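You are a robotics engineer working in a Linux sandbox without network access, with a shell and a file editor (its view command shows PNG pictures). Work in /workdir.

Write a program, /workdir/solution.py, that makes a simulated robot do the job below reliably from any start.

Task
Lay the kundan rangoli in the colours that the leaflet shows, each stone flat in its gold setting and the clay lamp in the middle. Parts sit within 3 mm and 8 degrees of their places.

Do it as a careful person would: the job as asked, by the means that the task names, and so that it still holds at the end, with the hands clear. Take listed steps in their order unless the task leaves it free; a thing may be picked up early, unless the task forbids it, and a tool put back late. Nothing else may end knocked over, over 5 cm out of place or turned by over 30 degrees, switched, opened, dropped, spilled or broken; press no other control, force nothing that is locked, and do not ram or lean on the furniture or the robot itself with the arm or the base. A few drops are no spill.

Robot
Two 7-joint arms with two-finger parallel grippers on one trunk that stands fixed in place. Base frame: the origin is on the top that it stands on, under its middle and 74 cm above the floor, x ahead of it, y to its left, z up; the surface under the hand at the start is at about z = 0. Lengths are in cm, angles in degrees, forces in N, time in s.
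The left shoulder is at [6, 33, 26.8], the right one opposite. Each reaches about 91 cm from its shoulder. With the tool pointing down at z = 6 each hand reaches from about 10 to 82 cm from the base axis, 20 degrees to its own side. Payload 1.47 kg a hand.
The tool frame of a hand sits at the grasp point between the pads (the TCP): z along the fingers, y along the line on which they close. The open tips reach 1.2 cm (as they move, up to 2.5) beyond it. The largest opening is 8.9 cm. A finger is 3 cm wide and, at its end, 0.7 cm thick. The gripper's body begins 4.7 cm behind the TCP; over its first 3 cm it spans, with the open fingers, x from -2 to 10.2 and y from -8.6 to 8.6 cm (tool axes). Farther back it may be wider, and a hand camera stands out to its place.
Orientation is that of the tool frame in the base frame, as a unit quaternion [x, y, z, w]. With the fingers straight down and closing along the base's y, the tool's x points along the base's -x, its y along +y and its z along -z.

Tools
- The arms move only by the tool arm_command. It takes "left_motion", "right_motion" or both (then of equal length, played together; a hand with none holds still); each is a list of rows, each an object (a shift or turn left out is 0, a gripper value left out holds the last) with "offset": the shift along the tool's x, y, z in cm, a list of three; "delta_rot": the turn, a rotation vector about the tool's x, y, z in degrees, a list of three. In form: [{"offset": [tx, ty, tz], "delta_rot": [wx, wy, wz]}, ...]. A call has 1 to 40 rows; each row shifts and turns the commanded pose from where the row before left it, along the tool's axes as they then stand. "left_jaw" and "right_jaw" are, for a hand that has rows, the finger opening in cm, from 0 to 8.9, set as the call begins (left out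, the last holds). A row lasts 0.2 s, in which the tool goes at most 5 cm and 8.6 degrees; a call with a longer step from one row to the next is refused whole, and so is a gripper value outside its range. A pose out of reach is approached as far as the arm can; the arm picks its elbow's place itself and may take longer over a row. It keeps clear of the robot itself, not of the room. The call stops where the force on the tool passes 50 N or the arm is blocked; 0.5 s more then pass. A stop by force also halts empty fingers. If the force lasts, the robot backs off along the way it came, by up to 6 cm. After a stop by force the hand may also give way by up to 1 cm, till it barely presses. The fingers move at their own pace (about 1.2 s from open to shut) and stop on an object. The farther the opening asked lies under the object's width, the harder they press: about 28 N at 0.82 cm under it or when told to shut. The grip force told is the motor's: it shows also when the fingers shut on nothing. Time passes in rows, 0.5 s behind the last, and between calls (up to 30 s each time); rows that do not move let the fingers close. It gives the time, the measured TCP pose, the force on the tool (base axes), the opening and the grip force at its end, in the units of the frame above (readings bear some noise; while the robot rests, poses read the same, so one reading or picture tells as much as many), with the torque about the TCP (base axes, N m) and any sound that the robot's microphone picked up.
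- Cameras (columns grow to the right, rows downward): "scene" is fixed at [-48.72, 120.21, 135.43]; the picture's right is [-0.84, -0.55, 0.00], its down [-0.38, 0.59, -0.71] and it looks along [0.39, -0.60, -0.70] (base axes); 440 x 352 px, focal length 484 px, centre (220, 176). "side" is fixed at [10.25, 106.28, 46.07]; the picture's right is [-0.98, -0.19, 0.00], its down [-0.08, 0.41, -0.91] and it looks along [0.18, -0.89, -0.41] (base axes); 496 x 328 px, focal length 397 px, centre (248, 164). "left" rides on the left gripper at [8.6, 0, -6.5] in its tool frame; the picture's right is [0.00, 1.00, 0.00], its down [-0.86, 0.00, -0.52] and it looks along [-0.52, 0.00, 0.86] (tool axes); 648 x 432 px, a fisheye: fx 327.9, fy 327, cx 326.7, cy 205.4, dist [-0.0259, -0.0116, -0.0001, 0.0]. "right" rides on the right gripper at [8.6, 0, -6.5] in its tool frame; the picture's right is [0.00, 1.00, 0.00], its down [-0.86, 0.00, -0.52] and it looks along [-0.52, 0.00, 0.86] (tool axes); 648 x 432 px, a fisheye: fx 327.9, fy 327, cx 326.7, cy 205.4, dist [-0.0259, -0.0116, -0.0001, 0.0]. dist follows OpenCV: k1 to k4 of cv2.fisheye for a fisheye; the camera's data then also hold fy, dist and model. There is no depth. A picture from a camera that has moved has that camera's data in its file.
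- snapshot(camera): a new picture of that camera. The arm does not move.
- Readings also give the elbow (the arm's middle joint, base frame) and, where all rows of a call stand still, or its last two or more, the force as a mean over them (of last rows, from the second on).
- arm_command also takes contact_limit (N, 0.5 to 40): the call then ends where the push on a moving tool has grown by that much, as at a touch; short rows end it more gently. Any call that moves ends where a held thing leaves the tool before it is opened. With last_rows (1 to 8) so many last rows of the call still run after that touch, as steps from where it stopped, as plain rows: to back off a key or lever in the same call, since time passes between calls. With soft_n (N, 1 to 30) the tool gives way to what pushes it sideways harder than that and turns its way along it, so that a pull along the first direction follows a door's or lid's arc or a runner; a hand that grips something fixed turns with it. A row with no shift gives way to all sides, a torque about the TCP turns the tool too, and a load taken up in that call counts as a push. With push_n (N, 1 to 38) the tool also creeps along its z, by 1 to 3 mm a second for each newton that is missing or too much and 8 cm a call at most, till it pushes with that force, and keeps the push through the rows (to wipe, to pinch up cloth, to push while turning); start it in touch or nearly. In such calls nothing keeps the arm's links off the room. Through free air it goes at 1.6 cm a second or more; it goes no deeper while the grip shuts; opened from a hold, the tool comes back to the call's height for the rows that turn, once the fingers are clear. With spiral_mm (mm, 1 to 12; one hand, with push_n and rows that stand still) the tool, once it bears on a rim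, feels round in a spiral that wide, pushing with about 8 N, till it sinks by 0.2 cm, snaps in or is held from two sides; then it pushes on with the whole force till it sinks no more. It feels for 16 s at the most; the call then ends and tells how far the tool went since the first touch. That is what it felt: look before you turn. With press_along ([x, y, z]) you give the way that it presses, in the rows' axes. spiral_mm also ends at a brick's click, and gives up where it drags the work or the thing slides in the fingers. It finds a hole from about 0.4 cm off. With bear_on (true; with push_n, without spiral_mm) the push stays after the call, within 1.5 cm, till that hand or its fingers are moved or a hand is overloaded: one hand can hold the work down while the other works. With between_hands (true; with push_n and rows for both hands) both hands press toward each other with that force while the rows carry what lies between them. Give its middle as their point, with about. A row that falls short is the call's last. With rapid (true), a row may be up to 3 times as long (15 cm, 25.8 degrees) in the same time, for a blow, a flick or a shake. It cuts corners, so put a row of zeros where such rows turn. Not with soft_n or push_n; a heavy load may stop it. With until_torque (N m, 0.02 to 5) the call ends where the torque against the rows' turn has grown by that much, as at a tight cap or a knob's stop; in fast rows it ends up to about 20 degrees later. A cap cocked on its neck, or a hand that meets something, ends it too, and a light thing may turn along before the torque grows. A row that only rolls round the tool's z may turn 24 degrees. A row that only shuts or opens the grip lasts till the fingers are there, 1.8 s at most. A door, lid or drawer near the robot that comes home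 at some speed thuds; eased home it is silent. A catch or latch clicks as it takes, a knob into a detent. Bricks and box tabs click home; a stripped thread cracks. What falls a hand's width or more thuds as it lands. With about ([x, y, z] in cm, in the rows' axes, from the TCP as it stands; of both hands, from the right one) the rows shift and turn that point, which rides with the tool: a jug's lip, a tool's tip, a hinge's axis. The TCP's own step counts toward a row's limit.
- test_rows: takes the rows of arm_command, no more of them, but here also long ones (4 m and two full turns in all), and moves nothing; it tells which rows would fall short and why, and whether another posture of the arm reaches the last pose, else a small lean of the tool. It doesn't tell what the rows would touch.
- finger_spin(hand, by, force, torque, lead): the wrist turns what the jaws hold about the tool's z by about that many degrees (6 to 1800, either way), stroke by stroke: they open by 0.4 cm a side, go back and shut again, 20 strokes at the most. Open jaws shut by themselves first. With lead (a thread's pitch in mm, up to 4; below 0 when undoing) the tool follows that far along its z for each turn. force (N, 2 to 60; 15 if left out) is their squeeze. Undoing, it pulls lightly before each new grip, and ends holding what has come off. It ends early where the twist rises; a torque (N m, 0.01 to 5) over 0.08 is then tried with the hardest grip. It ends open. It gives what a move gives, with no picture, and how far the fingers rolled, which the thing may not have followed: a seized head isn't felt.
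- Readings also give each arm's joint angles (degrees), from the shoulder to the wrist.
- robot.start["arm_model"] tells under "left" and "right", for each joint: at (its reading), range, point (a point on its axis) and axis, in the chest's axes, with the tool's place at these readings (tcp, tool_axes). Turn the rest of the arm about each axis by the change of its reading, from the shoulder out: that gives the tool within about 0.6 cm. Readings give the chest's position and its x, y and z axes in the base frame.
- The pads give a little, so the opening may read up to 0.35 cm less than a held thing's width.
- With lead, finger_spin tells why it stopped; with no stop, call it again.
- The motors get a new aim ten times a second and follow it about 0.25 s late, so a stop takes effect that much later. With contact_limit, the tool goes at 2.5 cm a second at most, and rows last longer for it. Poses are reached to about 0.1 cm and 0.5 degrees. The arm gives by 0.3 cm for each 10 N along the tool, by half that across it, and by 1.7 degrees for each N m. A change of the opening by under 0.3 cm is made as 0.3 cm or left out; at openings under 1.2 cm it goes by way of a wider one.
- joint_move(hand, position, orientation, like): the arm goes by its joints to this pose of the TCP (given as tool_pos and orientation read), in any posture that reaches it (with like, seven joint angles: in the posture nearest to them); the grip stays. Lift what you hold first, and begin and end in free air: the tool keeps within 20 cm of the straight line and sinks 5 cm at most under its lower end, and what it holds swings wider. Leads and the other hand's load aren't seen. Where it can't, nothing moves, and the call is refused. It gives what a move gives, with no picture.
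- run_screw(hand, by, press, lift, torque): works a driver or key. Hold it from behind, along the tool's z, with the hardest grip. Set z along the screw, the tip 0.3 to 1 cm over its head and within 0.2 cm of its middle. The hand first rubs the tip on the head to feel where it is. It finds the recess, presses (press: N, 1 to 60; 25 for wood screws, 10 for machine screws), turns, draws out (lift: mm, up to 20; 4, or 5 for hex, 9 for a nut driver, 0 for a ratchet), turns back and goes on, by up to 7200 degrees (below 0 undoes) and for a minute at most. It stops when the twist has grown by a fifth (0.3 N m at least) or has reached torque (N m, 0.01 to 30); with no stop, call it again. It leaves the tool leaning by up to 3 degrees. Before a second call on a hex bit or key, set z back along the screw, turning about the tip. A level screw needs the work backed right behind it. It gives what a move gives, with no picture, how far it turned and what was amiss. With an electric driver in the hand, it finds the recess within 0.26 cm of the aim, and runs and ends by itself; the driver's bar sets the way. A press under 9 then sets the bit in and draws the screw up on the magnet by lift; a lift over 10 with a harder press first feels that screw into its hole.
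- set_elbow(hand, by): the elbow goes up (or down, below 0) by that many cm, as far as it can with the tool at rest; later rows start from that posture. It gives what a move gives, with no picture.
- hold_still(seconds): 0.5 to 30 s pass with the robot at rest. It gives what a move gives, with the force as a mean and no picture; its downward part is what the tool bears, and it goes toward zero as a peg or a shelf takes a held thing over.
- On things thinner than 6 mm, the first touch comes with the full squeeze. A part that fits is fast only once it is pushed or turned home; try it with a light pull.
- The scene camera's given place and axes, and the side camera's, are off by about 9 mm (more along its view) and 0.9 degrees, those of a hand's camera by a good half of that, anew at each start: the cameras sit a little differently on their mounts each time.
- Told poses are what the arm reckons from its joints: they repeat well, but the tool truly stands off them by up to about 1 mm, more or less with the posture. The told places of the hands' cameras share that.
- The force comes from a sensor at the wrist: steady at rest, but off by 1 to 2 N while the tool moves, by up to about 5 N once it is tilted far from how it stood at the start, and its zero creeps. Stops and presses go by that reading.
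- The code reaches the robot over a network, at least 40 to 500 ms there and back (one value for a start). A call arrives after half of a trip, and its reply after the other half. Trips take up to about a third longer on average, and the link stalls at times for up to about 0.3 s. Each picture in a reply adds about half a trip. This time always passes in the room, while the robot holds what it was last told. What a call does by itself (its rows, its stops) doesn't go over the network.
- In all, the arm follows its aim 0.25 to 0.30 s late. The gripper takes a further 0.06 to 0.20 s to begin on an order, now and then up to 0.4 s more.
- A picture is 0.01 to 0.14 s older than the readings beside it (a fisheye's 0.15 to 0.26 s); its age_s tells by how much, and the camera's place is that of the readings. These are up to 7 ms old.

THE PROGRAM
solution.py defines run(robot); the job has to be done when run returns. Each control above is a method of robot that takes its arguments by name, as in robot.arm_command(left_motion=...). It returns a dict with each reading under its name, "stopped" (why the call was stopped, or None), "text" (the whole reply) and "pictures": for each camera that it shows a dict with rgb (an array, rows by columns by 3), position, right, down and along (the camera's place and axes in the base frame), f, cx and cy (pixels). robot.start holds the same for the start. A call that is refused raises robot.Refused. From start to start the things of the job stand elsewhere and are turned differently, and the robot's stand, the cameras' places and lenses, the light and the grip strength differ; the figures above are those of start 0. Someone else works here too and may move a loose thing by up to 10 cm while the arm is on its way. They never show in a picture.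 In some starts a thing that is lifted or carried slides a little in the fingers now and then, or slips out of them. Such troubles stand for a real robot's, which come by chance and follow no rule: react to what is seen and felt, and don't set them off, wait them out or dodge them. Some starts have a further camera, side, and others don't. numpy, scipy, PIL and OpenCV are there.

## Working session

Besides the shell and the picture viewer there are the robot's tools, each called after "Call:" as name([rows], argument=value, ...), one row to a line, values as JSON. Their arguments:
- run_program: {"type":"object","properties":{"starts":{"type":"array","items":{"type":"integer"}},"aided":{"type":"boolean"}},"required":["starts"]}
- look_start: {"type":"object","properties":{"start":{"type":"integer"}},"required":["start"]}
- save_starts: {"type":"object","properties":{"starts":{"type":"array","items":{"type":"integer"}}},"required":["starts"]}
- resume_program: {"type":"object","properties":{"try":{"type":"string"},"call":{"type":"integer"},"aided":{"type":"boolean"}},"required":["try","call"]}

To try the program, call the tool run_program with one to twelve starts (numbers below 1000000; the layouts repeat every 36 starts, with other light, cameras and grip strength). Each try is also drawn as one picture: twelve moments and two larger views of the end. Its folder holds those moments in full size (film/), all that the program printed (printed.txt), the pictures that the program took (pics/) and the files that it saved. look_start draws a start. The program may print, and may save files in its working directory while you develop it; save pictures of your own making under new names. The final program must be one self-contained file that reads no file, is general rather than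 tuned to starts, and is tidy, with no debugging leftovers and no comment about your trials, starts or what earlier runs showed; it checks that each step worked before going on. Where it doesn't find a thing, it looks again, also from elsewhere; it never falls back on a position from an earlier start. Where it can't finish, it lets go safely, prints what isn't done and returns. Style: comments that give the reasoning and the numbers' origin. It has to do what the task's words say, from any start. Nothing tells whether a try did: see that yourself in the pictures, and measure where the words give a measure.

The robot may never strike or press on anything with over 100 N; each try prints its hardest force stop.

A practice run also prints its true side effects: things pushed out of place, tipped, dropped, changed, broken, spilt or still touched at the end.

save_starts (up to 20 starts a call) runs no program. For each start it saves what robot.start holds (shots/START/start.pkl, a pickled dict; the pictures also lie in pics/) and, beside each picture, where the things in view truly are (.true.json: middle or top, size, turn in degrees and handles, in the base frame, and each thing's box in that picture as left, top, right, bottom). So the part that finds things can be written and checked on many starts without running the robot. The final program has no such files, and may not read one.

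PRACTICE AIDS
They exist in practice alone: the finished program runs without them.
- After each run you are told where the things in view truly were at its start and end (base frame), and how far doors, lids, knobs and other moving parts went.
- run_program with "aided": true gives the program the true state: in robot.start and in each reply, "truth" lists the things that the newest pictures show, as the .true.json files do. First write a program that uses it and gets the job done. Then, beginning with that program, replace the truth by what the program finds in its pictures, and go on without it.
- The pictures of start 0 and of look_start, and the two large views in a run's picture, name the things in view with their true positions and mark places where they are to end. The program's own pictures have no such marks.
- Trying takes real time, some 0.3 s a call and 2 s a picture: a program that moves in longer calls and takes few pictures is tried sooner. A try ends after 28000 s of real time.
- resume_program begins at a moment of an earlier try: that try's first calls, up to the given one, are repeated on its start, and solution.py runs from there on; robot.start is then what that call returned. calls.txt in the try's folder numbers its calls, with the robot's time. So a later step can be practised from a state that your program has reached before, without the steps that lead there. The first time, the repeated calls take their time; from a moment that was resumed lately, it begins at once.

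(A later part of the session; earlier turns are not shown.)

```bash
cd /workdir && cat src/p6_arms.py src/p7_grasp.py
```

```text
# ---------------------------------------------------------------------------------------------
# Moving and looking. One arm works while the other is parked. Between places an arm goes by its
# joints, high over the parts; near them it goes in straight lines and stops at a touch.
# ---------------------------------------------------------------------------------------------
class Setback(Exception):
    """A step did not work; what it was about is looked at afresh."""


TROUBLES = Setback, ValueError, cv2.error  # the latter two from a fit with nothing to go on
CAMERA_AT = np.array([8.6, 0, -6.5])
CAMERA_TILT = 31.2
PARKED = np.array([0.0, -20, 0, 85, 0, 50])  # joints 1 to 6: upright, the hand 50 cm over the table
SQUEEZE = 0.7  # of the arm's margins may be given up where nothing else reaches
STILL = {"offset": [0.0, 0.0, 0.0]}


def rows_between(start, goal, stride):
    """Rows of arm_command for a straight line, with strides of at most that many cm."""
    spin = Rotation.from_matrix(start[:3, :3].T @ goal[:3, :3]).as_rotvec(degrees=True)
    way = start[:3, :3].T @ (goal[:3, 3] - start[:3, 3])
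    n = int(min(32, max(np.linalg.norm(way) / stride, np.linalg.norm(spin) / 8) + 1))
    return [{"offset": Rotation.from_rotvec(-k * spin / n, degrees=True).apply(way / n).tolist(),
             "delta_rot": (spin / n).tolist()} for k in range(n)]


class Arms:
    def __init__(self, robot):
        self.robot, self.now = robot, robot.start
        # Until the plate is found, a room straight ahead keeps the hands off the table's far half.
        self.room = Room(frame(p=[30, 0, PLATE_TOP]))
        self.lens = {hand: Lens() for hand in HANDS}
        self.mounts = {hand: [] for hand in HANDS}
        self.load = {hand: None for hand in HANDS}  # balls round what a hand holds
        self.parked = set()
        self.rng = np.random.default_rng(0)

    def tool(self, hand):
        return frame(Rotation.from_quat(self.now[hand + "_orientation"]).as_matrix(), self.now[hand + "_tool_pos"])

    def joints(self, hand):
        return np.array(self.now[hand + "_joint angles"])

    def opening(self, hand):
        return self.now[hand + "_grip_width"]

    def space(self, hand, opening=None, load=None):
        """For plans, the other arm is taken as parked: it will be before this one moves."""
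        other = other_than(hand)
        other_q = self.joints(other) if other in self.parked else np.append(PARKED, 0)
        return Space(self.room, hand, other_q, opening or self.opening(hand), self.load[hand] if load is None else load)

    def command(self, hand, rows, jaw=None, **options):
        """Returns whether the call was stopped."""
        if jaw is not None:
            options[hand + "_jaw"] = float(np.clip(jaw, 0, WIDEST))
        try:
            self.now = self.robot.arm_command(**{hand + "_motion": rows}, **options)
        except self.robot.Refused as refusal:
            raise Setback(f"a move was refused: {refusal}") from None
        self.parked.discard(hand)
        return self.now["stopped"] is not None

    def line(self, hand, goal, start=None, stride=2.5, jaw=None, **options):
        start = self.tool(hand) if start is None else start
        return self.command(hand, rows_between(start, goal, stride), jaw, **options)

    def rise(self, hand, jaw=None):
        """Back up till the hand is over everything; with jaw, the fingers go there first."""
        space, rows = self.space(hand, jaw), [STILL] * 6 * (jaw is not None)
        for held_back in range(4):
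            tool = start = self.tool(hand)
            if held_back:
                # Right at a column the robot refuses even to go up, but not to go outward.
                column = SHOULDER * [1, -np.sign(tool[1, 3]), 0]
                start = shifted(tool, unit((tool[:3, 3] - column) * [1, 1, 0]) + 0.7 * UP)
                rows = rows_between(tool, start, 0.5)
            far, near, _ = space.way_down(start)
            if far[2, 3] - tool[2, 3] > 0.5:
                rows = rows + rows_between(start, near, 0.6) + rows_between(near, far, 2.0)
            if not rows or self.command(hand, rows, jaw) or space.headroom(self.tool(hand)) > 0:
                return

    def travel(self, hand, goal):
        """To a posture by the joints, with the other arm out of the way."""
        self.park(other_than(hand))
        self.by_joints(hand, goal)

    def by_joints(self, hand, goal):
        self.rise(hand)
        space = Space(self.room, hand, self.joints(other_than(hand)), self.opening(hand), self.load[hand])
        path = space.route(self.joints(hand), goal, self.rng)
        if path is None:
            raise Setback("no free way for the arm")
        self.parked.discard(hand)
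        for q in path:
            self.swing(hand, q)

    def swing(self, hand, q, splits=4):
        """One straight move in joint space. The robot refuses those that swing the tool far out or
        down, or goes to another posture instead; their parts keep to the same checked way."""
        start = self.joints(hand)
        way = tool_pose(hand, np.linspace(start, q, 12))
        places = way[:, :3, 3]
        bow = gaps(places, 0, np.linspace(places[0], places[-1], 30), 0).max()
        sag = places[[0, -1], 2].min() - places[:, 2].min()
        if splits == 0 or (bow < 15 and sag < 3.5):
            try:
                self.now = self.robot.joint_move(
                    hand=hand, position=places[-1].tolist(), like=q.tolist(),
                    orientation=Rotation.from_matrix(way[-1, :3, :3]).as_quat().tolist())
                if np.linalg.norm(self.tool(hand)[:3, 3] - places[-1]) > 1.0:
                    raise Setback(f"the arm did not arrive: {self.now['stopped']}")
                return
            except self.robot.Refused as refusal:
                if splits == 0:
                    raise Setback(f"a move was refused: {refusal}") from None
        for part in ((start + q) / 2, q):
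            self.swing(hand, part, splits - 1)

    def park(self, hand):
        if hand not in self.parked:
            self.by_joints(hand, np.append(PARKED, np.clip(self.joints(hand)[6], -160, 160)))
            self.parked.add(hand)

    def posture_for(self, hand, chains, costs, space, start=None):
        """The best of some chains (n, k, 4, 4) of tool poses: the first is reached by the joints,
        the others follow in straight lines. Returns (cost, index, first posture), or None."""
        start = self.joints(hand) if start is None else start
        usable = np.flatnonzero((space.headroom(chains[:, 0]) > 0.3) & (space.of_hand(chains).min(-1) > 0))
        q, index = postures(hand, chains[usable, 0], 8)
        index = usable[index]
        total = costs[index] + awkwardness(q) + 0.12 * effort(start, q)
        order, best = np.argsort(total)[:4000], None
        for batch in (order[i:i + 80] for i in range(0, len(order), 80)):
            if best and best[0] < total[batch[0]]:
                break
            end = q[batch]
            free = np.minimum(space.of_arm(end), joint_slack(end) - 5)
            for k in range(1, chains.shape[1]):
                if free.max() > -SQUEEZE:
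                    end, miss = follow(hand, end, chains[index[batch], k])
                    free = np.minimum.reduce([free, space.of_arm(end), joint_slack(end) - 5, 5 - 30 * miss])
            score = np.where(free > -SQUEEZE, total[batch] + 5 * np.maximum(2.5 - free, 0) + 100 * np.maximum(-free, 0), np.inf)
            if score.min() < (best[0] if best else np.inf):
                best = score.min(), index[batch[score.argmin()]], q[batch[score.argmin()]]
        return best

    def look(self, hand):
        """A view from where the hand is. Its tool is the tool's pose, worked out from the camera's:
        that is told without noise."""
        time.sleep(0.15)  # the picture is up to 0.26 s old, and the arm has only just come to rest
        view = View(self.robot.snapshot(camera=hand)["pictures"][hand], self.lens[hand])
        mounts = self.mounts[hand]
        if len(mounts) < 8:
            mounts.append(inverse(self.tool(hand)) @ view.told)
        mount = np.mean(mounts, 0)
        view.tool = view.told @ inverse(frame(Rotation.from_matrix(mount[:3, :3]).as_matrix(), mount[:3, 3]))
        return view

    def vantage(self, hand, target, eyes, aside=38):
        """The best posture that has the camera at one of the eyes and the target well in view:
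        at most aside degrees off the picture's middle, and clear of the fingers in its lower part."""
        eyes = eyes[self.room.in_sight(eyes, target)]
        turns = pointing_down(np.zeros(3), *np.meshgrid(np.arange(0, 360, 20), [-30, -15, 0, 12, 25])).reshape(-1, 4, 4)
        tools = frame(turns[:, :3, :3], eyes[:, None] - turns[:, :3, :3] @ CAMERA_AT).reshape(-1, 4, 4)
        x, y, z = (carry(inverse(tools), target[None])[:, 0] - CAMERA_AT).T
        down = np.degrees(np.arctan2(-x, z)) - CAMERA_TILT
        side = np.degrees(np.arctan2(np.abs(y), np.hypot(x, z)))
        good = (side < aside) & (down > -min(aside, 21)) & (down < 4)
        costs = (side + 180 - tilt_of(tools)) / 8
        return self.posture_for(hand, tools[good, None], costs[good], self.space(hand))

    def look_at(self, hand, target, eyes, aside=38):
        """A view of the target from one of the eyes, or None if the arm reaches none of them."""
        best = self.vantage(hand, target, eyes, aside)
        if best is None:
            return None
        self.travel(hand, best[2])
        return self.look(hand)


def eyes_round(target, out, up, directions=range(0, 360, 30)):
    """Places for the camera, out from and up over the target."""
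    return target + turn("z", list(directions)) @ [out, 0, up]


# ---------------------------------------------------------------------------------------------
# Grasps. The fingers close on a pair of parallel walls, which squares the part up. Only to turn
# a drop over do they take it by its ends.
# ---------------------------------------------------------------------------------------------
class Part:
    def __init__(self, tint, place, seen_from):
        self.tint, self.shape = tint, SHAPE_OF[tint]
        self.place, self.seen_from = place, seen_from  # its middle, and from how far that was taken
        self.pose = None     # once it is measured closely
        self.face = None     # the one it lies level on; 0 is its underside
        self.setting = None  # once it is laid
        self.sightings = 1
        self.setbacks = 0
        self.failed = []     # tool poses of the grasps that the fingers did not get to

    def __str__(self):
        return f"{self.tint} {self.shape.name}"

    def lies_at(self, pose, face):
        self.pose, self.face, self.place, self.seen_from = pose, face, centre_of(self.shape, pose), 0.0

    def may_show_as(self, tint, place):
        """Whether a sighting may be this part: the lamp and shaded sides show false tints."""
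        if tint == self.tint or (self.shape is LAMP and tint in ("orange", "yellow", "red")):
            return np.linalg.norm(place - self.place) < 2.8
        return self.pose is not None and not self.setting and self.distance(place) < 0.2

    def distance(self, P):
        """At most the distance to points; an unmeasured part counts as a cylinder round its place."""
        if self.pose is None:
            return to_cylinder(P, self.place[:2], self.shape.radius + 0.3, self.place[2] + 1.7)
        planes = self.shape.planes @ inverse(self.pose)
        return (P @ planes[:, :3].T + planes[:, 3]).max(-1)


class Setting:
    def __init__(self, shape, radius, direction, tint):
        self.shape, self.tint, self.direction = shape, tint, direction
        # The poses on the plate in which a part sits in it.
        self.seats = frame(turn("z", direction)) @ frame(shape.turns[::2 if shape is LAMP else 1], [radius, 0, 0])


def hand_room(tools, openings, room, others):
    """How far the hand is from the ground and from other parts, at each of the tool poses."""
    ground, parts = np.full(len(tools), 9.0), np.full(len(tools), 9.0)
    for opening in openings:
        shape = np.vstack([np.pad(finger_points(opening), ((0, 0), (0, 1))), body_balls(opening)])
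        P, r = carry(tools, shape[:, :3]), shape[:, 3]
        ground = np.minimum(ground, (room.to_ground(P) - 1.15 * r).min(-1))
        for part in others:
            near = np.linalg.norm(P - part.place, axis=-1) - r < part.shape.radius + 2.5
            distances = np.full(near.shape, 9.0)
            distances[near] = part.distance(P[near])
            parts = np.minimum(parts, (distances - r).min(-1))
    return ground, parts


def squared_up(grip, held):
    """A part's pose in the tool's frame once the fingers have closed on it."""
    across, middle = held[:3, :3] @ grip.across, carry(held, grip.patch).mean(0)
    spin = Rotation.align_vectors([[0, np.sign(across[1]), 0]], [across])[0].as_matrix()
    return frame(spin, middle * [1, 0, 1] - spin @ middle) @ held


SPARE = 0.55  # between each pad and the part on the way down
Grasp = namedtuple("Grasp", "tool opening grip cost")


def grasps_of(part, room, others, straight):
    """Ways to take a part without touching anything else. With straight, only those from which it
    can go into a setting: nearly upright, and with the finger tips higher than the rims."""
    pitches = (0, -8, 8, -16, 16) if straight else np.arange(-40, 57, 8)
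    depths = (0.7, 0.25, 0.05, -0.2) if straight else (0.9, 0.55, 0.25, 0, -0.2, -0.4, -0.6, -0.9)
    choices = (1, -1), pitches, (0, -0.9, 0.9), depths
    side, pitch, offset, depth = np.array(list(product(*choices))).T
    least = 0.05 if room.level_at(part.place) == PLATE_TOP else 0.15  # the rims cover little of the plate
    found = []
    for grip in part.shape.grips:
        normal, middle = part.pose[:3, :3] @ grip.across, carry(part.pose, grip.patch).mean(0)
        slope = np.degrees(np.arcsin(np.clip(normal[2], -1, 1)))
        # The fingers may close up to 24 degrees off the normal of parallel walls: the part gives way.
        for give in (0, -12, 12, -24, 24) if grip.square and not straight else (0,):
            roll = slope + give
            if abs(roll) > 37 or (straight and not grip.square):
                continue
            across = np.append(unit(normal[:2]) * np.cos(np.radians(roll)), np.sin(np.radians(roll)))
            down = unit(across * across[2] - UP)
            opening = 2 * np.abs((carry(part.pose, part.shape.corners) - middle) @ across).max() + 2 * SPARE
            R = np.stack([np.cross(across, down), across, down], 1) @ turn("z", 90 - 90 * side) @ turn("y", pitch)
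            tools = frame(R, middle + R[..., 0] * offset[:, None] + R[..., 2] * (depth - tip_reach(grip.width))[:, None])
            held = inverse(tools) @ part.pose
            P = carry(held, grip.patch)
            covered = np.mean((np.abs(P[..., 0]) < FINGER_WIDTH / 2) & (P[..., 2] < tip_reach(grip.width)), -1)
            tips = carry(inverse(held), finger_points(grip.width))[..., 2].min(-1)
            ground, parts = hand_room(tools, (opening, grip.width), room, others)
            good = (covered > 0.35) & (tips > RIM_HEIGHT + 0.15) if straight else covered > 0.2
            costs = (np.abs(pitch) * (0.8 if straight else 0.15) + 0.2 * abs(roll) + 0.9 * abs(give) + 5 * np.abs(offset)
                     + 40 * (1 - covered) + 300 * np.maximum(0.4 - covered, 0) + 20 * (not grip.square)
                     + 25 * np.maximum(0.8 - parts, 0) + 25 * np.maximum(0.5 - ground, 0))
            costs = np.where(good & (ground > least) & (parts > 0.15), costs, np.inf)
            # The best depth of each is enough.
            best = np.arange(0, len(costs), len(depths)) + costs.reshape(-1, len(depths)).argmin(1)
            found += [Grasp(tools[k], round(opening, 1), grip, costs[k]) for k in best if costs[k] < np.inf]
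    return found


SHUT, PUSH = 0.2, 5.0  # the opening for a push, and its length


def pushes_of(part, room, others):
    """Ways to push a part along level ground with the back of a shut finger: the tool poses to
    begin at, the shifts from there, and their costs."""
    choices = range(0, 360, 15), (90, -90), range(-40, 57, 8), (0, -0.6, 0.6, -1.2, 1.2)
    direction, side, pitch, offset = np.array(list(product(*choices))).T
    ahead, across, _ = np.moveaxis(turn("z", direction), -1, 0)
    corners = carry(part.pose, part.shape.corners)
    tools = pointing_down(np.zeros(3), direction + side, pitch)
    tips = carry(tools, finger_points(SHUT))
    lowest = tips[..., 2].min(1, keepdims=True)
    pushing = np.maximum(lowest + 1.3 - tips[..., 2], 0)[..., None]  # what is as low as a stone's wall
    behind = ((corners - part.place) @ ahead.T).min(0) - 1.0 - SPARE
    places = part.place + behind[:, None] * ahead + offset[:, None] * across - (tips * pushing).sum(1) / pushing.sum(1)
    tools[:, :3, 3] = np.hstack([places[:, :2], corners[:, 2].min() + 0.35 - lowest])
    shifts, good = PUSH * ahead, np.ones(len(tools), bool)
    for share in np.linspace(0, 1, 4):
        ground, parts = hand_room(shifted(tools, share * shifts), [SHUT], room, others)
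        body = corners + share * shifts[:, None]
        clear = np.min([room.to_ground(body).min(1) + 0.15, *(other.distance(body).min(1) + 0.15 for other in others)], 0)
        good &= (ground > 0.15) & (parts > 0.15) & (clear > 0)
    ends = part.place + shifts
    good &= [room.on_table(end - [3, -3, 0]) for end in ends]
    # The hand fits best ahead of the columns, and 9 cm or more from them and the leaflet.
    space = np.min([to_columns(ends), room.to_leaflet(ends), room.to_walls(ends), ends[:, 0] / 2 + 3], 0)
    costs = 30 * np.maximum(9 - space, 0) + 0.3 * np.abs(pitch) + 15 * np.abs(offset)
    return tools[good], shifts[good], costs[good]


def in_hand(part, grasp):
    return squared_up(grasp.grip, inverse(grasp.tool) @ part.pose)


PITCHES, ROLLS = np.mgrid[-40:57:4, -24:25:12].reshape(2, -1)
LEANS = pointing_down(np.zeros(3)) @ frame(turn("x", ROLLS) @ turn("y", PITCHES))


def righting(shape, grip, held):
    """How to lean the tool to put a held part down so that it ends more upright, and a cost.

    Let go within 55 degrees of upright, a stone falls onto its underside; on a wall or on its
    crown it stays within 20 degrees. A stone on its crown cannot be turned upright at once, so it
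    is laid on a wall first."""
    downs = -(LEANS @ held)[:, 2, :3]
    faces = np.swapaxes(shape.turns @ shape.faces.T, 1, 2)
    off = np.degrees(np.arccos(np.clip((faces @ downs.T).max(0), -1, 1)))
    costs = np.minimum.reduce([off[0] + np.maximum(off[0] - 20, 0) + 8 * np.maximum(off[0] - 38, 0),
                               330 + 3 * off[1], 150 + 3 * off[2:].min(0) + 8 * np.maximum(off[2:].min(0) - 16, 0)])
    # The part has to touch down before the hand does.
    body = body_balls(grip.width + 2)
    lowest = np.minimum(carry(LEANS, finger_points(grip.width))[..., 2].min(-1),
                        (carry(LEANS, body[:, :3])[..., 2] - body[:, 3]).min(-1) - 0.7)
    lead = lowest - carry(LEANS @ held, shape.corners)[..., 2].min(-1)
    costs += 0.25 * np.abs(PITCHES) + 0.6 * np.abs(ROLLS) + 150 * np.maximum(0.3 - lead, 0)
    return LEANS[costs.argmin(), :3, :3], costs.min()


def load_of(shape, held):
    corners = shape.corners[::len(shape.corners) // 60 + 1]
    return np.pad(carry(held, corners), ((0, 0), (0, 1)), constant_values=0.1)


def slide_in_hand(view, tint, held, spread):
    """How a view shows a held part to differ from its pose in the tool's frame (cm and degrees,
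    along and about the tool's axes), and the fit's score. spread: how freely each may change."""
    shape = SHAPE_OF[tint]

    def change(T):
        now = inverse(view.tool) @ T
        spin = Rotation.from_matrix(now[:3, :3] @ held[:3, :3].T).as_rotvec(degrees=True)
        return np.append(centre_of(shape, now) - centre_of(shape, held), spin)
    pose, score = fit_outline([view], tint, view.tool @ held, lambda T: change(T) / spread, (4, 2.5), PLATE_FLOOR)
    return change(pose), score
```

```bash
cd /workdir && sed -n 1,330p src/p8_job.py
```

```text
# ---------------------------------------------------------------------------------------------
# The job.
# ---------------------------------------------------------------------------------------------
HOVER = RIM_HEIGHT + 0.6  # a part's height over its setting while it is lined up
# A setting leaves less than 1 mm of play. If a part meets the rim, it is tried beside that place:
# first toward and away from the camera, which is the direction that one view tells worst.
FEELING = [(0, 0), (-0.09, 0), (0.09, 0), (-0.05, 0.08), (-0.05, -0.08), (0.05, 0.08), (0.05, -0.08),
           (-0.18, 0), (0.18, 0)]


class Job:
    def __init__(self, robot):
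        self.arms = Arms(robot)
        self.parts, self.settings = [], []
        self.mirages = []    # what was sighted but turned out to be no part
        self.doubts = []     # places to look at before the work goes on
        self.plate_lost = False
        self.hand = "left"   # the one that worked last
        self.held = None     # the part in that hand
        self.grip = None     # how it is held
        self.gripped = None  # its pose in the tool's frame

    @property
    def room(self):
        return self.arms.room

    # ----- Getting to know the place -----

    def prepare(self):
        views = []
        for hand in HANDS:
            self.hand = hand
            views += self.calibrate_hand(hand)
            measure_room(views, self.room)
            if hand == "left":
                self.read_colours()
            views += self.survey(hand)
        measure_room(views, self.room)

    def calibrate_hand(self, hand):
        arms = self.arms
        for side in (0, 0, 15, -15, 30, -30):
            middle = self.room.plate[:3, 3] + [0, side, 0]
            first = arms.look(hand) if not arms.parked else arms.look_at(hand, middle, eyes_round(middle, 8, 29, (150, 180, 210)), 15)
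            plate = find_plate(first) if first else None
            if plate is None:
                arms.park(other_than(hand))
                continue
            if hand == "left":
                arms.room = Room(plate)
            middle = np.append(plate[:2, 3], PLATE_TOP)
            arms.lens[hand].grey = mat_colour(first, plate)
            views = [View(first.picture, first.lens)]
            for out, up, directions in ((16, 17, (170, 190)), (8, 16, (90, 110)), (3, 15, range(0, 360, 30)),
                                        (8, 16, (250, 270)), (8, 21, (330, 0, 30))):
                views.append(arms.look_at(hand, middle, eyes_round(middle, out, up, directions), 15))
            views = [view for view in views if view]
            plate = calibrate(views, plate) if len(views) > 3 else None
            if plate is not None:
                self.room.plate = plate
                return views
        raise Setback(f"the {hand} camera does not find the plate")

    def read_colours(self):
        for out, up in ((19, 17), (14, 20), (24, 20)):
            target = on_leaflet(self.room.leaflet_foot, np.zeros(2)) - [0.5, 0, 0]
            view = self.arms.look_at(self.hand, target, eyes_round(target, out, up, (150, 165, 180)), 20)
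            reading = view and read_leaflet(view, self.room.leaflet_foot)
            if reading:
                self.room.leaflet_foot, tints = reading
                self.settings = [Setting(shape, radius, direction, tints.get((shape, direction), "clay"))
                                 for shape, radius, directions in STEPS for direction in directions]
                return
        raise Setback("the leaflet cannot be read")

    def survey(self, hand):
        """Views of one arm's half of the table: by the plate and by the arm's own column."""
        (x, y), side = self.room.plate[:2, 3], 1 if hand == "left" else -1
        spots = [(x + 6, y + side * 20), (x + 6, y + side * 46), (12, side * 52), (12, side * 14)]
        views = [self.look_down(spot, 34, [hand]) for spot in spots]
        return [view for view in views if view]

    def look_down(self, spot, height, hands=None):
        target = np.array([spot[0], max(spot[1], self.room.right_wall + 8), 0])
        for hand in hands or self.hands_for(target):
            view = self.arms.look_at(hand, target, np.vstack([eyes_round(target, out, height) for out in (5, 10)]), 15)
            if view:
                self.hand = hand
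                self.note(view)
                return view
        return None

    def hands_for(self, place):
        """Both hands, first the one on whose side a place is; in the middle, the one at work."""
        return sorted(HANDS, key=lambda hand: place[1] * (-1 if hand == "left" else 1) - 12 * (hand == self.hand))

    def plate_in(self, view):
        plate = plate_in_view(view, self.room.plate)
        if plate is None:
            self.plate_lost = True
            raise Setback("the plate's dots are not where they were")
        return plate

    def find_plate_again(self):
        """The laid stones hide the petals, so the plate is taken to have turned the least that
        fits both rings of dots."""
        old, self.plate_lost = self.room.plate, False
        view = self.arms.look_at(self.hand, old[:3, 3], eyes_round(old[:3, 3], 8, 29), 15)
        plate = view and find_plate(view)
        if plate is not None and plate_in_view(view, old) is None:
            plate = plate_in_view(view, min(plate @ frame(turn("z", np.arange(0, 360, 15))),
                                            key=lambda plate: angle_of(inverse(old) @ plate)))
            if plate is not None:
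                self.room.plate = plate
                for part in self.laid():
                    part.lies_at(plate @ inverse(old) @ part.pose, 0)

    # ----- Keeping track of the parts -----

    def note(self, view):
        """Brings the list of parts up to date with what a view shows."""
        seen = []
        for tint, place, distance in sightings(view, self.room):
            if self.hidden(view, place) or any(
                    mirage.tint == tint and np.linalg.norm(mirage.place - place) < 2 for mirage in self.mirages):
                continue
            known = [part for part in self.parts if part.may_show_as(tint, place)]
            if not known:
                self.parts.append(Part(tint, place, distance))
                seen.append(self.parts[-1])
                continue
            part = min(known, key=lambda part: np.linalg.norm(part.place - place))
            seen.append(part)
            if part.tint == tint and not part.setting:
                part.sightings += 1
                # A highlight can take half of a patch away and so shift its middle.
                astray = distance < 28 and np.linalg.norm(part.place - place) > 1.6 and (
                    part.pose is None or agreement(view, tint, part.pose) < 0.6)
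                if astray or distance < part.seen_from:
                    part.place, part.seen_from, part.pose = place, distance, None
        self.parts = [part for part in self.parts if part.setting or part in seen or not self.gone(part, view)]

    def hidden(self, view, place):
        """Whether the line of sight to a place passes by the held part."""
        return self.held and unit(place - view.eye) @ unit(
            centre_of(self.held.shape, view.tool @ self.gripped) - view.eye) > np.cos(np.radians(18))

    def gone(self, part, view):
        """Whether a view from close by shows nothing of the part's tint where it was."""
        pixels = view.project(part.place + np.pad(np.vstack([regular(9, 0.4), regular(12, 0.9)]), ((0, 0), (0, 1))))
        if np.linalg.norm(part.place - view.eye) > 32 or not view.holds(pixels, 20).all() or pixels[:, 1].max() > 230:
            return False  # from that row down, the fingers may hide it
        return (not patches(view.sample(pixels[None]), part.tint).any() and not self.hidden(view, part.place)
                and self.room.in_sight(view.eye, part.place))

    def laid(self):
        return [part for part in self.parts if part.setting]

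    def loose(self, tint):
        return [part for part in self.parts if part.tint == tint and not part.setting]

    def others(self, part):
        return [other for other in self.parts if other is not part]

    def props(self, part):
        """The measured parts that this one is near enough to lean on."""
        return [other for other in self.others(part) if other.pose is not None
                and other.distance(part.place) < part.shape.radius]

    def free_settings(self, tint):
        taken = [part.setting for part in self.parts]
        return [setting for setting in self.settings if setting.tint == tint and setting not in taken]

    def search(self, tint, around):
        """Looks the table over from nearer, outward from a point, till a part of the tint shows."""
        self.mirages = [mirage for mirage in self.mirages if mirage.tint != tint]
        x, y = self.room.plate[:2, 3]
        spots = np.array([(a, b) for a in np.arange(x + 24, -8, -18) for b in np.arange(y - 58, y + 60, 19)])
        for spot in sorted(spots, key=lambda spot: np.linalg.norm(spot - around[:2])):
            if not self.loose(tint):
                self.look_down(spot, 27)

    def close_views(self, part):
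        """Views of a part from close by and from sides that differ by 42 degrees or more."""
        views = []
        for hand in self.hands_for(part.place):
            while len(views) < 5:
                eyes = np.vstack([eyes_round(part.place, 10.5, 15.5), eyes_round(part.place, 12, 21)])
                for view in views:
                    eyes = eyes[unit(eyes - part.place) @ unit(view.eye - part.place) < np.cos(np.radians(42))]
                view = self.arms.look_at(hand, part.place, eyes[:12] if len(eyes) > 17 else eyes)
                view = view or self.arms.look_at(hand, part.place, eyes)
                if view is None:
                    break
                self.hand = hand
                views.append(view)
                self.note(view)
                yield view

    def examine(self, part):
        """Measures a part's pose, and its neighbours', from two or more close views."""
        views = []
        for view in self.close_views(part):
            views = [*views[-2:], view]
            if part not in self.parts:
                raise Setback(f"the {part} is no longer where it was")
            # Where other parts hide some of it, a third view has to make up for a lower score.
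            if len(views) > 1 and self.measure(part, views, 0.42 if len(views) > 2 and self.props(part) else 0.55):
                for other in self.others(part):
                    if other.pose is None and np.linalg.norm(other.place - part.place) < 8:
                        self.measure(other, views, 0.55)
                self.merge(part)
                return views
        self.parts = self.others(part)
        self.mirages.append(part)
        raise Setback(f"what was taken for a {part} does not fit one")

    def measure(self, part, views, least):
        pose, face, score = lying_pose(views, part.tint, part.place, self.room, self.props(part))
        if score < least:
            return False
        part.lies_at(pose, face)
        return True

    def merge(self, part):
        """Entries with their middle in a measured part are that part again, sighted twice or, on
        a shaded side, in a false tint. If one of them is laid, that is the one to keep."""
        twins = [other for other in self.parts
                 if part.distance(other.place) < 0.4 and (other.tint == part.tint or not other.setting)]
        kept = next((twin for twin in twins if twin.setting), part)
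        self.parts = [other for other in self.parts if other is kept or other not in twins]

    def refit(self, part, views):
        """Refines a lying part's pose with one more view, in which its edges or else its tint must
        show that it is still where it was."""
        lying = part.face, self.room, self.props(part)
        pose, _ = fit_lying(views, part.tint, part.pose, *lying, (5, 3, 2.5))
        check, score = fit_lying(views[-1:], part.tint, pose, *lying, (4, 2.5))
        by_edges = score > (0.3 if self.props(part) else 0.42) and np.linalg.norm(centre_of(part.shape, check) - part.place) < 0.4
        if not by_edges and agreement(views[-1], part.tint, pose) < 0.75:
            part.pose = None
            raise Setback(f"the {part} is not where it was measured")
        part.lies_at(pose, part.face)

    # ----- Taking a part -----

    def plan_grasp(self, part, to_setting):
        """(hand, grasp, posture over it, whether the part can go straight into a setting), or None."""
        level = part.face == 0 and self.room.level_at(part.place) < PLATE_TOP and not self.props(part)
        for straight in (True, False) if level and to_setting else (False,):
            grasps = grasps_of(part, self.room, self.others(part), straight)
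            if straight:
                grasps = [grasp for grasp in grasps if len(self.placings(part, grasp.grip, in_hand(part, grasp))[0])]
            else:
                grasps = [grasp._replace(cost=grasp.cost + righting(part.shape, grasp.grip, in_hand(part, grasp))[1])
                          for grasp in grasps]
            best = (np.inf,)
            for rank, hand in enumerate(self.hands_for(part.place)):
                for opening in dict.fromkeys(grasp.opening for grasp in sorted(grasps, key=lambda grasp: grasp.cost)):
                    group = [grasp._replace(cost=grasp.cost + 25 * rank) for grasp in grasps
                             if grasp.opening == opening and grasp.cost + 50 * rank < best[0]]
                    best = min(best, self.reach_grasp(hand, part, group, straight) or best, key=lambda plan: plan[0])
            if len(best) > 1 and (best[0] < 170 or not straight):
                return best[1:]
        return None

    def reach_grasp(self, hand, part, grasps, straight):
        """The best of some grasps with one opening for this hand, as (cost, *plan), or None."""
        while grasps:
            space = self.arms.space(hand, grasps[0].opening)
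            chains = space.way_down(np.array([grasp.tool for grasp in grasps]))
            # After a setback, the next grasp is a different one.
            costs = np.array([grasp.cost + 150 * sum(angle_of(inverse(tool) @ grasp.tool) < 12 for tool in part.failed)
                              for grasp in grasps]) + self.arms.rng.random(len(grasps)) * 15 * part.setbacks
            best = self.arms.posture_for(hand, chains, costs, space)
            if best is None:
                return None
            grasp = grasps.pop(best[1])
            if not straight or self.plan_placing(hand, part, grasp.grip, in_hand(part, grasp), best[2]):
                return best[0], hand, grasp, best[2], straight
        return None

    def take(self, part, views, hand, grasp, posture):
        arms = self.arms
        on_part = inverse(part.pose) @ grasp.tool
        views = views if hand == self.hand else []
        self.hand = hand
        arms.travel(hand, posture)
        views.append(arms.look(hand))
        self.note(views[-1])
        if part not in self.parts or part.pose is None:
            raise Setback(f"the {part} is no longer where it was")
        self.refit(part, views)
        goal = part.pose @ on_part
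        if hand_room(goal[None], [grasp.opening], self.room, self.others(part))[1] < 0:
            raise Setback("something has come to lie in the fingers' way")
        part.failed.append(goal)
        if arms.space(hand, grasp.opening).of_arm(follow(hand, arms.joints(hand), goal)[0]) < -1.0:
            raise Setback("the arm's posture leaves no room to go down")
        _, near, _ = arms.space(hand, grasp.opening).way_down(goal)
        stopped = arms.command(hand, rows_between(views[-1].tool, near, 0.45) + [STILL] + rows_between(near, goal, 0.4),
                               grasp.opening, contact_limit=6)
        views.append(arms.look(hand))
        if stopped or np.linalg.norm(views[-1].tool[:3, 3] - goal[:3, 3]) > 0.3:
            part.pose = None
            raise Setback(f"the fingers did not get down to the {part}")
        part.failed.clear()
        self.refit(part, views)
        self.parts = self.others(part)
        self.hold(part, grasp.grip, squared_up(grasp.grip, inverse(views[-1].tool) @ part.pose))
        # 0.9 cm under the part's width gives the full squeeze, and shows if it is lost.
        arms.rise(hand, grasp.grip.width - 0.9)
        self.check_hold()

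    def push(self, part):
        """Pushes a part toward open ground, and tells whether there was a way to."""
        arms = self.arms
        tools, shifts, costs = pushes_of(part, self.room, self.others(part))
        for hand in self.hands_for(part.place):
            space = arms.space(hand, SHUT)
            chains = np.concatenate([space.way_down(tools), shifted(tools, shifts)[:, None]], 1)
            best = arms.posture_for(hand, chains, costs + arms.rng.random(len(costs)) * 15 * part.setbacks, space)
            if best:
                self.hand = hand
                arms.rise(hand, SHUT)
                arms.travel(hand, best[2])
                part.pose, part.seen_from = None, 40.0
                _, near, begin, end = chains[best[1]]
```

```bash
cd /workdir && sed -n 330,640p src/p8_job.py
```

```text
                _, near, begin, end = chains[best[1]]
                if any(arms.line(hand, goal, stride=0.4, contact_limit=5) for goal in (near, begin)):
                    raise Setback(f"the fingers did not get down beside the {part}")
                arms.line(hand, end, stride=0.3, contact_limit=12)
                part.place = part.place + arms.tool(hand)[:3, 3] - begin[:3, 3]
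                return True
        return False

    def hold(self, part, grip=None, gripped=None):
        self.held, self.grip, self.gripped = part, grip, gripped
        self.arms.load[self.hand] = part and load_of(part.shape, gripped)

    def check_hold(self):
        """The pads give by up to 0.35 cm; empty, they close by 0.9 cm."""
        part = self.held
        if self.arms.opening(self.hand) < self.grip.width - 0.65:
            self.hold(None)
            self.doubts += [part.place, self.arms.tool(self.hand)[:3, 3]]
            raise Setback(f"the {part} is not in the fingers")

    def look_at_held(self):
        """A view, and how far it shows the held part from where it was gripped.

        One view cannot tell a slide along the fingers from one across them, so a part that has
        slid by more than the view's own error is put down and taken anew."""
        view = self.arms.look(self.hand)
        self.check_hold()
        slide, score = slide_in_hand(view, self.held.tint, self.gripped, [0.1, 0.1, 0.01, 0.2, 2, 0.3])
        if score < 0.35 or np.abs(slide[:3]).max() > 0.25 or abs(slide[4]) > 4.5:
            raise Setback(f"the {self.held} has moved in the fingers")
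        return view, slide

    # ----- Putting a part down -----

    def placings(self, part, grip, held):
        """Tool poses that put the held part into a free setting with room for the fingers: the
        poses, their costs, and for each the setting and the part's pose on the plate."""
        others = self.others(part)
        options = [(setting, seat) for setting in self.free_settings(part.tint) for seat in setting.seats
                   if all(other.setting or other.distance(carry(self.room.plate @ seat, part.shape.corners)).min() > 0
                          for other in others)]
        tools = self.room.plate @ np.reshape([seat for _, seat in options], (-1, 4, 4)) @ inverse(held)
        ground, parts = hand_room(tools, [grip.width + 0.7], self.room, others)
        good = np.flatnonzero((ground > 0) & (parts > 0.3))
        return tools[good], 20 * np.maximum(1.2 - parts[good], 0), [options[k] for k in good]

    def plan_placing(self, hand, part, grip, held, start=None):
        tools, costs, options = self.placings(part, grip, held)
        space = self.arms.space(hand, grip.width, load_of(part.shape, held))
        best = self.arms.posture_for(hand, space.way_down(tools), costs, space, start)
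        return best and (best[2], *options[best[1]])

    def lay(self):
        """Carries the held part to a free setting, lines it up there and lowers it in."""
        arms, hand, part = self.arms, self.hand, self.held
        plan = self.plan_placing(hand, part, self.grip, self.gripped)
        if not plan:
            raise Setback("no setting can be reached with this grasp")
        posture, setting, seat = plan
        arms.travel(hand, posture)
        view, slide = self.look_at_held()
        # Measured up here: lower down, the rims show behind the part's outline.
        held = shifted(self.gripped, slide[:3] * [0.5, 1, 0])
        for _ in range(4):
            goal = self.plate_in(view) @ seat @ inverse(held)
            hover = shifted(goal, HOVER * UP)
            if np.linalg.norm(view.tool[:3, 3] - hover[:3, 3]) < 0.3:
                break
            if arms.line(hand, hover, view.tool, stride=0.45, contact_limit=4):
                self.check_hold()
                self.doubts.append(goal[:3, 3])
                raise Setback("something is in the way over the setting")
            view, _ = self.look_at_held()
        else:
            raise Setback(f"the {part} does not come to stand over its setting")
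        self.lower(view, goal)
        self.let_go(self.room.plate @ seat, 0, 1.0)
        part.setting = setting
        view = arms.look(hand)
        self.note(view)
        if not self.looks_seated(part, view):
            self.check_seat(part)

    def lower(self, view, goal):
        """Lowers the held part till it touches; the height tells the plate from the setting's rim."""
        sideways = unit(goal[:3, :2].T * [1, 1, 0])
        for shift in FEELING:
            aim = shifted(goal, shift @ sideways)
            over = shifted(aim, (RIM_HEIGHT + 0.2) * UP)
            lifted = shifted(view.tool, max(over[2, 3] - view.tool[2, 3], 0) * UP)
            # At 3 mm a second, the push grows by only 2 N more until the arm has stopped.
            self.arms.command(self.hand, rows_between(view.tool, lifted, 0.3) + rows_between(lifted, over, 0.2) + [STILL]
                              + rows_between(over, shifted(aim, -0.2 * UP), 0.06), contact_limit=2)
            self.check_hold()
            view = self.arms.look(self.hand)
            if view.tool[2, 3] - goal[2, 3] < 0.4 * RIM_HEIGHT:
                return
        raise Setback(f"the {self.held} stands on the rim")

    def let_go(self, pose, face, wider):
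        """Opens the fingers that much wider, rises, and lists the part as lying at the pose."""
        part = self.held
        self.hold(None)
        part.lies_at(pose, face)
        self.parts.append(part)
        self.arms.rise(self.hand, self.arms.opening(self.hand) + wider)

    def put_aside(self):
        """Puts the held part down on a free spot of the mat, as upright as the wrist allows."""
        arms, hand, part, held = self.arms, self.hand, self.held, self.gripped
        x0, x1, y0, y1 = self.room.mat
        lean, _ = righting(part.shape, self.grip, held)
        for _ in range(4):
            self.check_hold()
            spots = np.array([(x, y, MAT_TOP) for x in np.arange(x0 + 5, x1 - 4.9, 2.0) for y in np.arange(y0 + 5, y1 - 4.9, 2.0)])
            free = np.min([np.linalg.norm(spots - self.room.plate[:3, 3], axis=1) - PLATE_RADIUS,
                           *[other.distance(spots + UP) for other in self.parts]], 0)
            # Midway between the columns and the leaflet, the hand can lean every way for the next grasp.
            costs = (12 * np.maximum(7 - free, 0) + 2 * np.abs(spots[:, 0] - 37) + 0.2 * np.abs(spots[:, 1])
                     + 0.3 * np.linalg.norm(spots - arms.tool(hand)[:3, 3], axis=1))
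            order = np.argsort(costs)[:min(40, (free > part.shape.radius + 0.7).sum())]
            turns = frame(turn("z", np.arange(0, 360, 30)) @ lean)
            corners = carry(turns @ held, part.shape.corners)
            foot = np.concatenate([corners[..., :2].mean(1), corners[..., 2:].min(1)], 1)
            tools = frame(turns[:, :3, :3], spots[order, None] - foot).reshape(-1, 4, 4)
            ground, parts = hand_room(tools, [self.grip.width + 2.0], self.room, self.parts)
            good = (ground > min(0.1, ground.max(initial=-9) - 0.05)) & (parts > 0.8)
            space = arms.space(hand)
            best = arms.posture_for(hand, space.way_down(tools[good]), np.repeat(costs[order], len(turns))[good], space)
            if best is None:
                lean = pointing_down(np.zeros(3))[:3, :3]
                continue
            goal = tools[good][best[1]]
            arms.travel(hand, best[2])
            self.check_hold()
            self.note(arms.look(hand))
            body = carry(goal @ held, part.shape.corners)
            if all(other.distance(body).min() > 0.4 for other in self.parts):
                self.set_down(goal)
                return
        raise Setback("no free spot on the mat")

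    def set_down(self, goal):
        """The part may have slid by a centimetre, so the last two are felt."""
        arms, hand, part = self.arms, self.hand, self.held
        near = shifted(goal, 2 * UP)
        arms.command(hand, rows_between(arms.tool(hand), near, 0.7) + rows_between(near, shifted(goal, -0.5 * UP), 0.12),
                     contact_limit=3)
        self.check_hold()
        self.let_go(arms.tool(hand) @ self.gripped, None, 2.0)
        part.pose, part.seen_from = None, 40.0

    # ----- Checking what is laid -----

    def looks_seated(self, part, view):
        """Whether a view shows a laid part's outline within 2.5 mm of its setting."""
        seat = self.plate_in(view) @ inverse(self.room.plate) @ part.pose

        def level(T):
            return (inverse(seat) @ T)[2, [0, 1, 3]] / [0.005, 0.005, 0.01]
        pose, score = fit_outline([view], part.tint, seat, level, (4, 2.5), PLATE_FLOOR)
        return score > 0.45 and np.linalg.norm(pose[:3, 3] - seat[:3, 3]) < 0.25 and (
            part.shape is LAMP or angle_of(inverse(seat) @ pose) < 6)

    def check_seat(self, part):
        """Unless one of three close views shows a laid part in its setting, it counts as loose."""
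        if not any(self.looks_seated(part, view) for view in islice(self.close_views(part), 3)):
            part.setting, part.pose = None, None
            raise Setback(f"the {part} is not flat in its setting")

    def inspect(self):
        """Looks at all that is laid from two sides, and closer at what neither view confirms."""
        middle, doubtful = self.room.plate[:3, 3], self.laid()
        hand = self.hands_for(middle)[0]
        for directions in ((105, 120, 135), (225, 240, 255)):
            view = self.arms.look_at(hand, middle, eyes_round(middle, 8, 24, directions), 12)
            if view:
                self.hand = hand
                self.note(view)
                doubtful = [part for part in doubtful if not self.looks_seated(part, view)]
        for part in doubtful:
            self.attempt(self.check_seat, part)

    # ----- The steps -----

    def handle(self, part, to_setting):
        views = self.examine(part)
        if part not in self.parts:
            return  # it was one that is laid
        plan = self.plan_grasp(part, to_setting)
        if plan is None:
            self.make_room(part)
            return
        hand, grasp, posture, straight = plan
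        self.take(part, views, hand, grasp, posture)
        if straight:
            self.lay()
        else:
            self.put_aside()

    def make_room(self, part):
        """Where no grasp is free, a loose neighbour is put aside; or else the part is pushed into
        the open; or else a laid neighbour is taken out again."""
        near = [other for other in self.others(part)
                if other.distance(part.place) < part.shape.radius + 4 and other.setbacks <= part.setbacks]
        part.setbacks += 1
        if all(other.setting for other in near) and self.push(part):
            return
        if not near:
            raise Setback(f"no free grasp on the {part}")
        nearest = min(near, key=lambda other: (other.setting is not None, other.distance(part.place)))
        nearest.setting = None
        self.handle(nearest, False)

    def attempt(self, step, *arguments):
        """Does a step and tells whether it worked. If not, what is still held goes onto the mat,
        and where a part may have fallen is looked at."""
        try:
            step(*arguments)
            return True
        except TROUBLES as setback:
            print("Setback:", setback)
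        for _ in range(4):
            try:
                if self.held:
                    self.put_aside()
                self.arms.rise(self.hand)
                if self.plate_lost:
                    self.find_plate_again()
                while self.doubts:
                    self.look_down(self.doubts.pop(), 25)
                return False
            except TROUBLES as setback:
                print("Setback:", setback)
        if self.held:
            raise Setback(f"the {self.held} cannot be put down")
        return False

    def next_part(self, wanted):
        here = self.arms.tool(self.hand)[:3, 3]
        # What has come to lie on the plate is in the way, and is taken first.
        strays = [part for part in self.parts if not part.setting and part.setbacks < 3
                  and self.room.level_at(part.place) == PLATE_TOP]
        return min(strays or [part for tint in wanted for part in self.loose(tint) if part.setbacks < 8], default=None,
                   key=lambda part: 60 * part.setbacks + 30 * (part.sightings < 2) + np.linalg.norm(part.place - here)
                   + 40 * (self.hands_for(part.place)[0] != self.hand))

    def do_step(self, shape):
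        tints = [tint for tint in SHAPE_OF if SHAPE_OF[tint] is shape]
        searches = []
        for _ in range(15 + 5 * sum(setting.shape is shape for setting in self.settings)):
            wanted = [tint for tint in tints if self.free_settings(tint)]
            part = self.next_part(wanted) if wanted else None
            missing = [tint for tint in wanted if not self.loose(tint) and searches.count(tint) < 4]
            if part:
                if not self.attempt(self.handle, part, part.tint in wanted):
                    part.setbacks += 1
            elif missing:
                if self.attempt(self.search, missing[0], self.arms.tool(self.hand)[:3, 3]):
                    searches += [missing[0]] * (1 if self.loose(missing[0]) else 4)
            else:
                return

    def unfilled(self):
        return [setting for tint in SHAPE_OF for setting in self.free_settings(tint)]

    def work(self):
        # Back and up, with the camera turned down: away from the leaflet, wherever that stands.
        self.arms.line("left", pointing_down([28, self.arms.tool("left")[1, 3], 34], 0, 15))
        if not any(self.attempt(self.prepare) for _ in range(3)):
            raise Setback("without the plate and the leaflet, nothing can be laid")
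        for _ in range(3):
            for shape, _, _ in STEPS:
                self.do_step(shape)
            if self.attempt(self.inspect) and not self.unfilled():
                return

    def finish(self):
        """Whatever is still held is set down where it is, and both arms are parked."""
        arms = self.arms
        if self.held:
            tool = arms.tool(self.hand)
            self.set_down(shifted(tool, -carry(tool @ self.gripped, self.held.shape.corners)[:, 2].min() * UP))
        for hand in (self.hand, other_than(self.hand)):
            arms.park(hand)


def run(robot):
    job = Job(robot)
    for stage in (job.work, job.finish):
        try:
            stage()
        except TROUBLES as setback:
            print("Not done:", setback)
    for setting in job.unfilled():
        print(f"Not done: the {setting.tint} {setting.shape.name} at {setting.direction} degrees")
```

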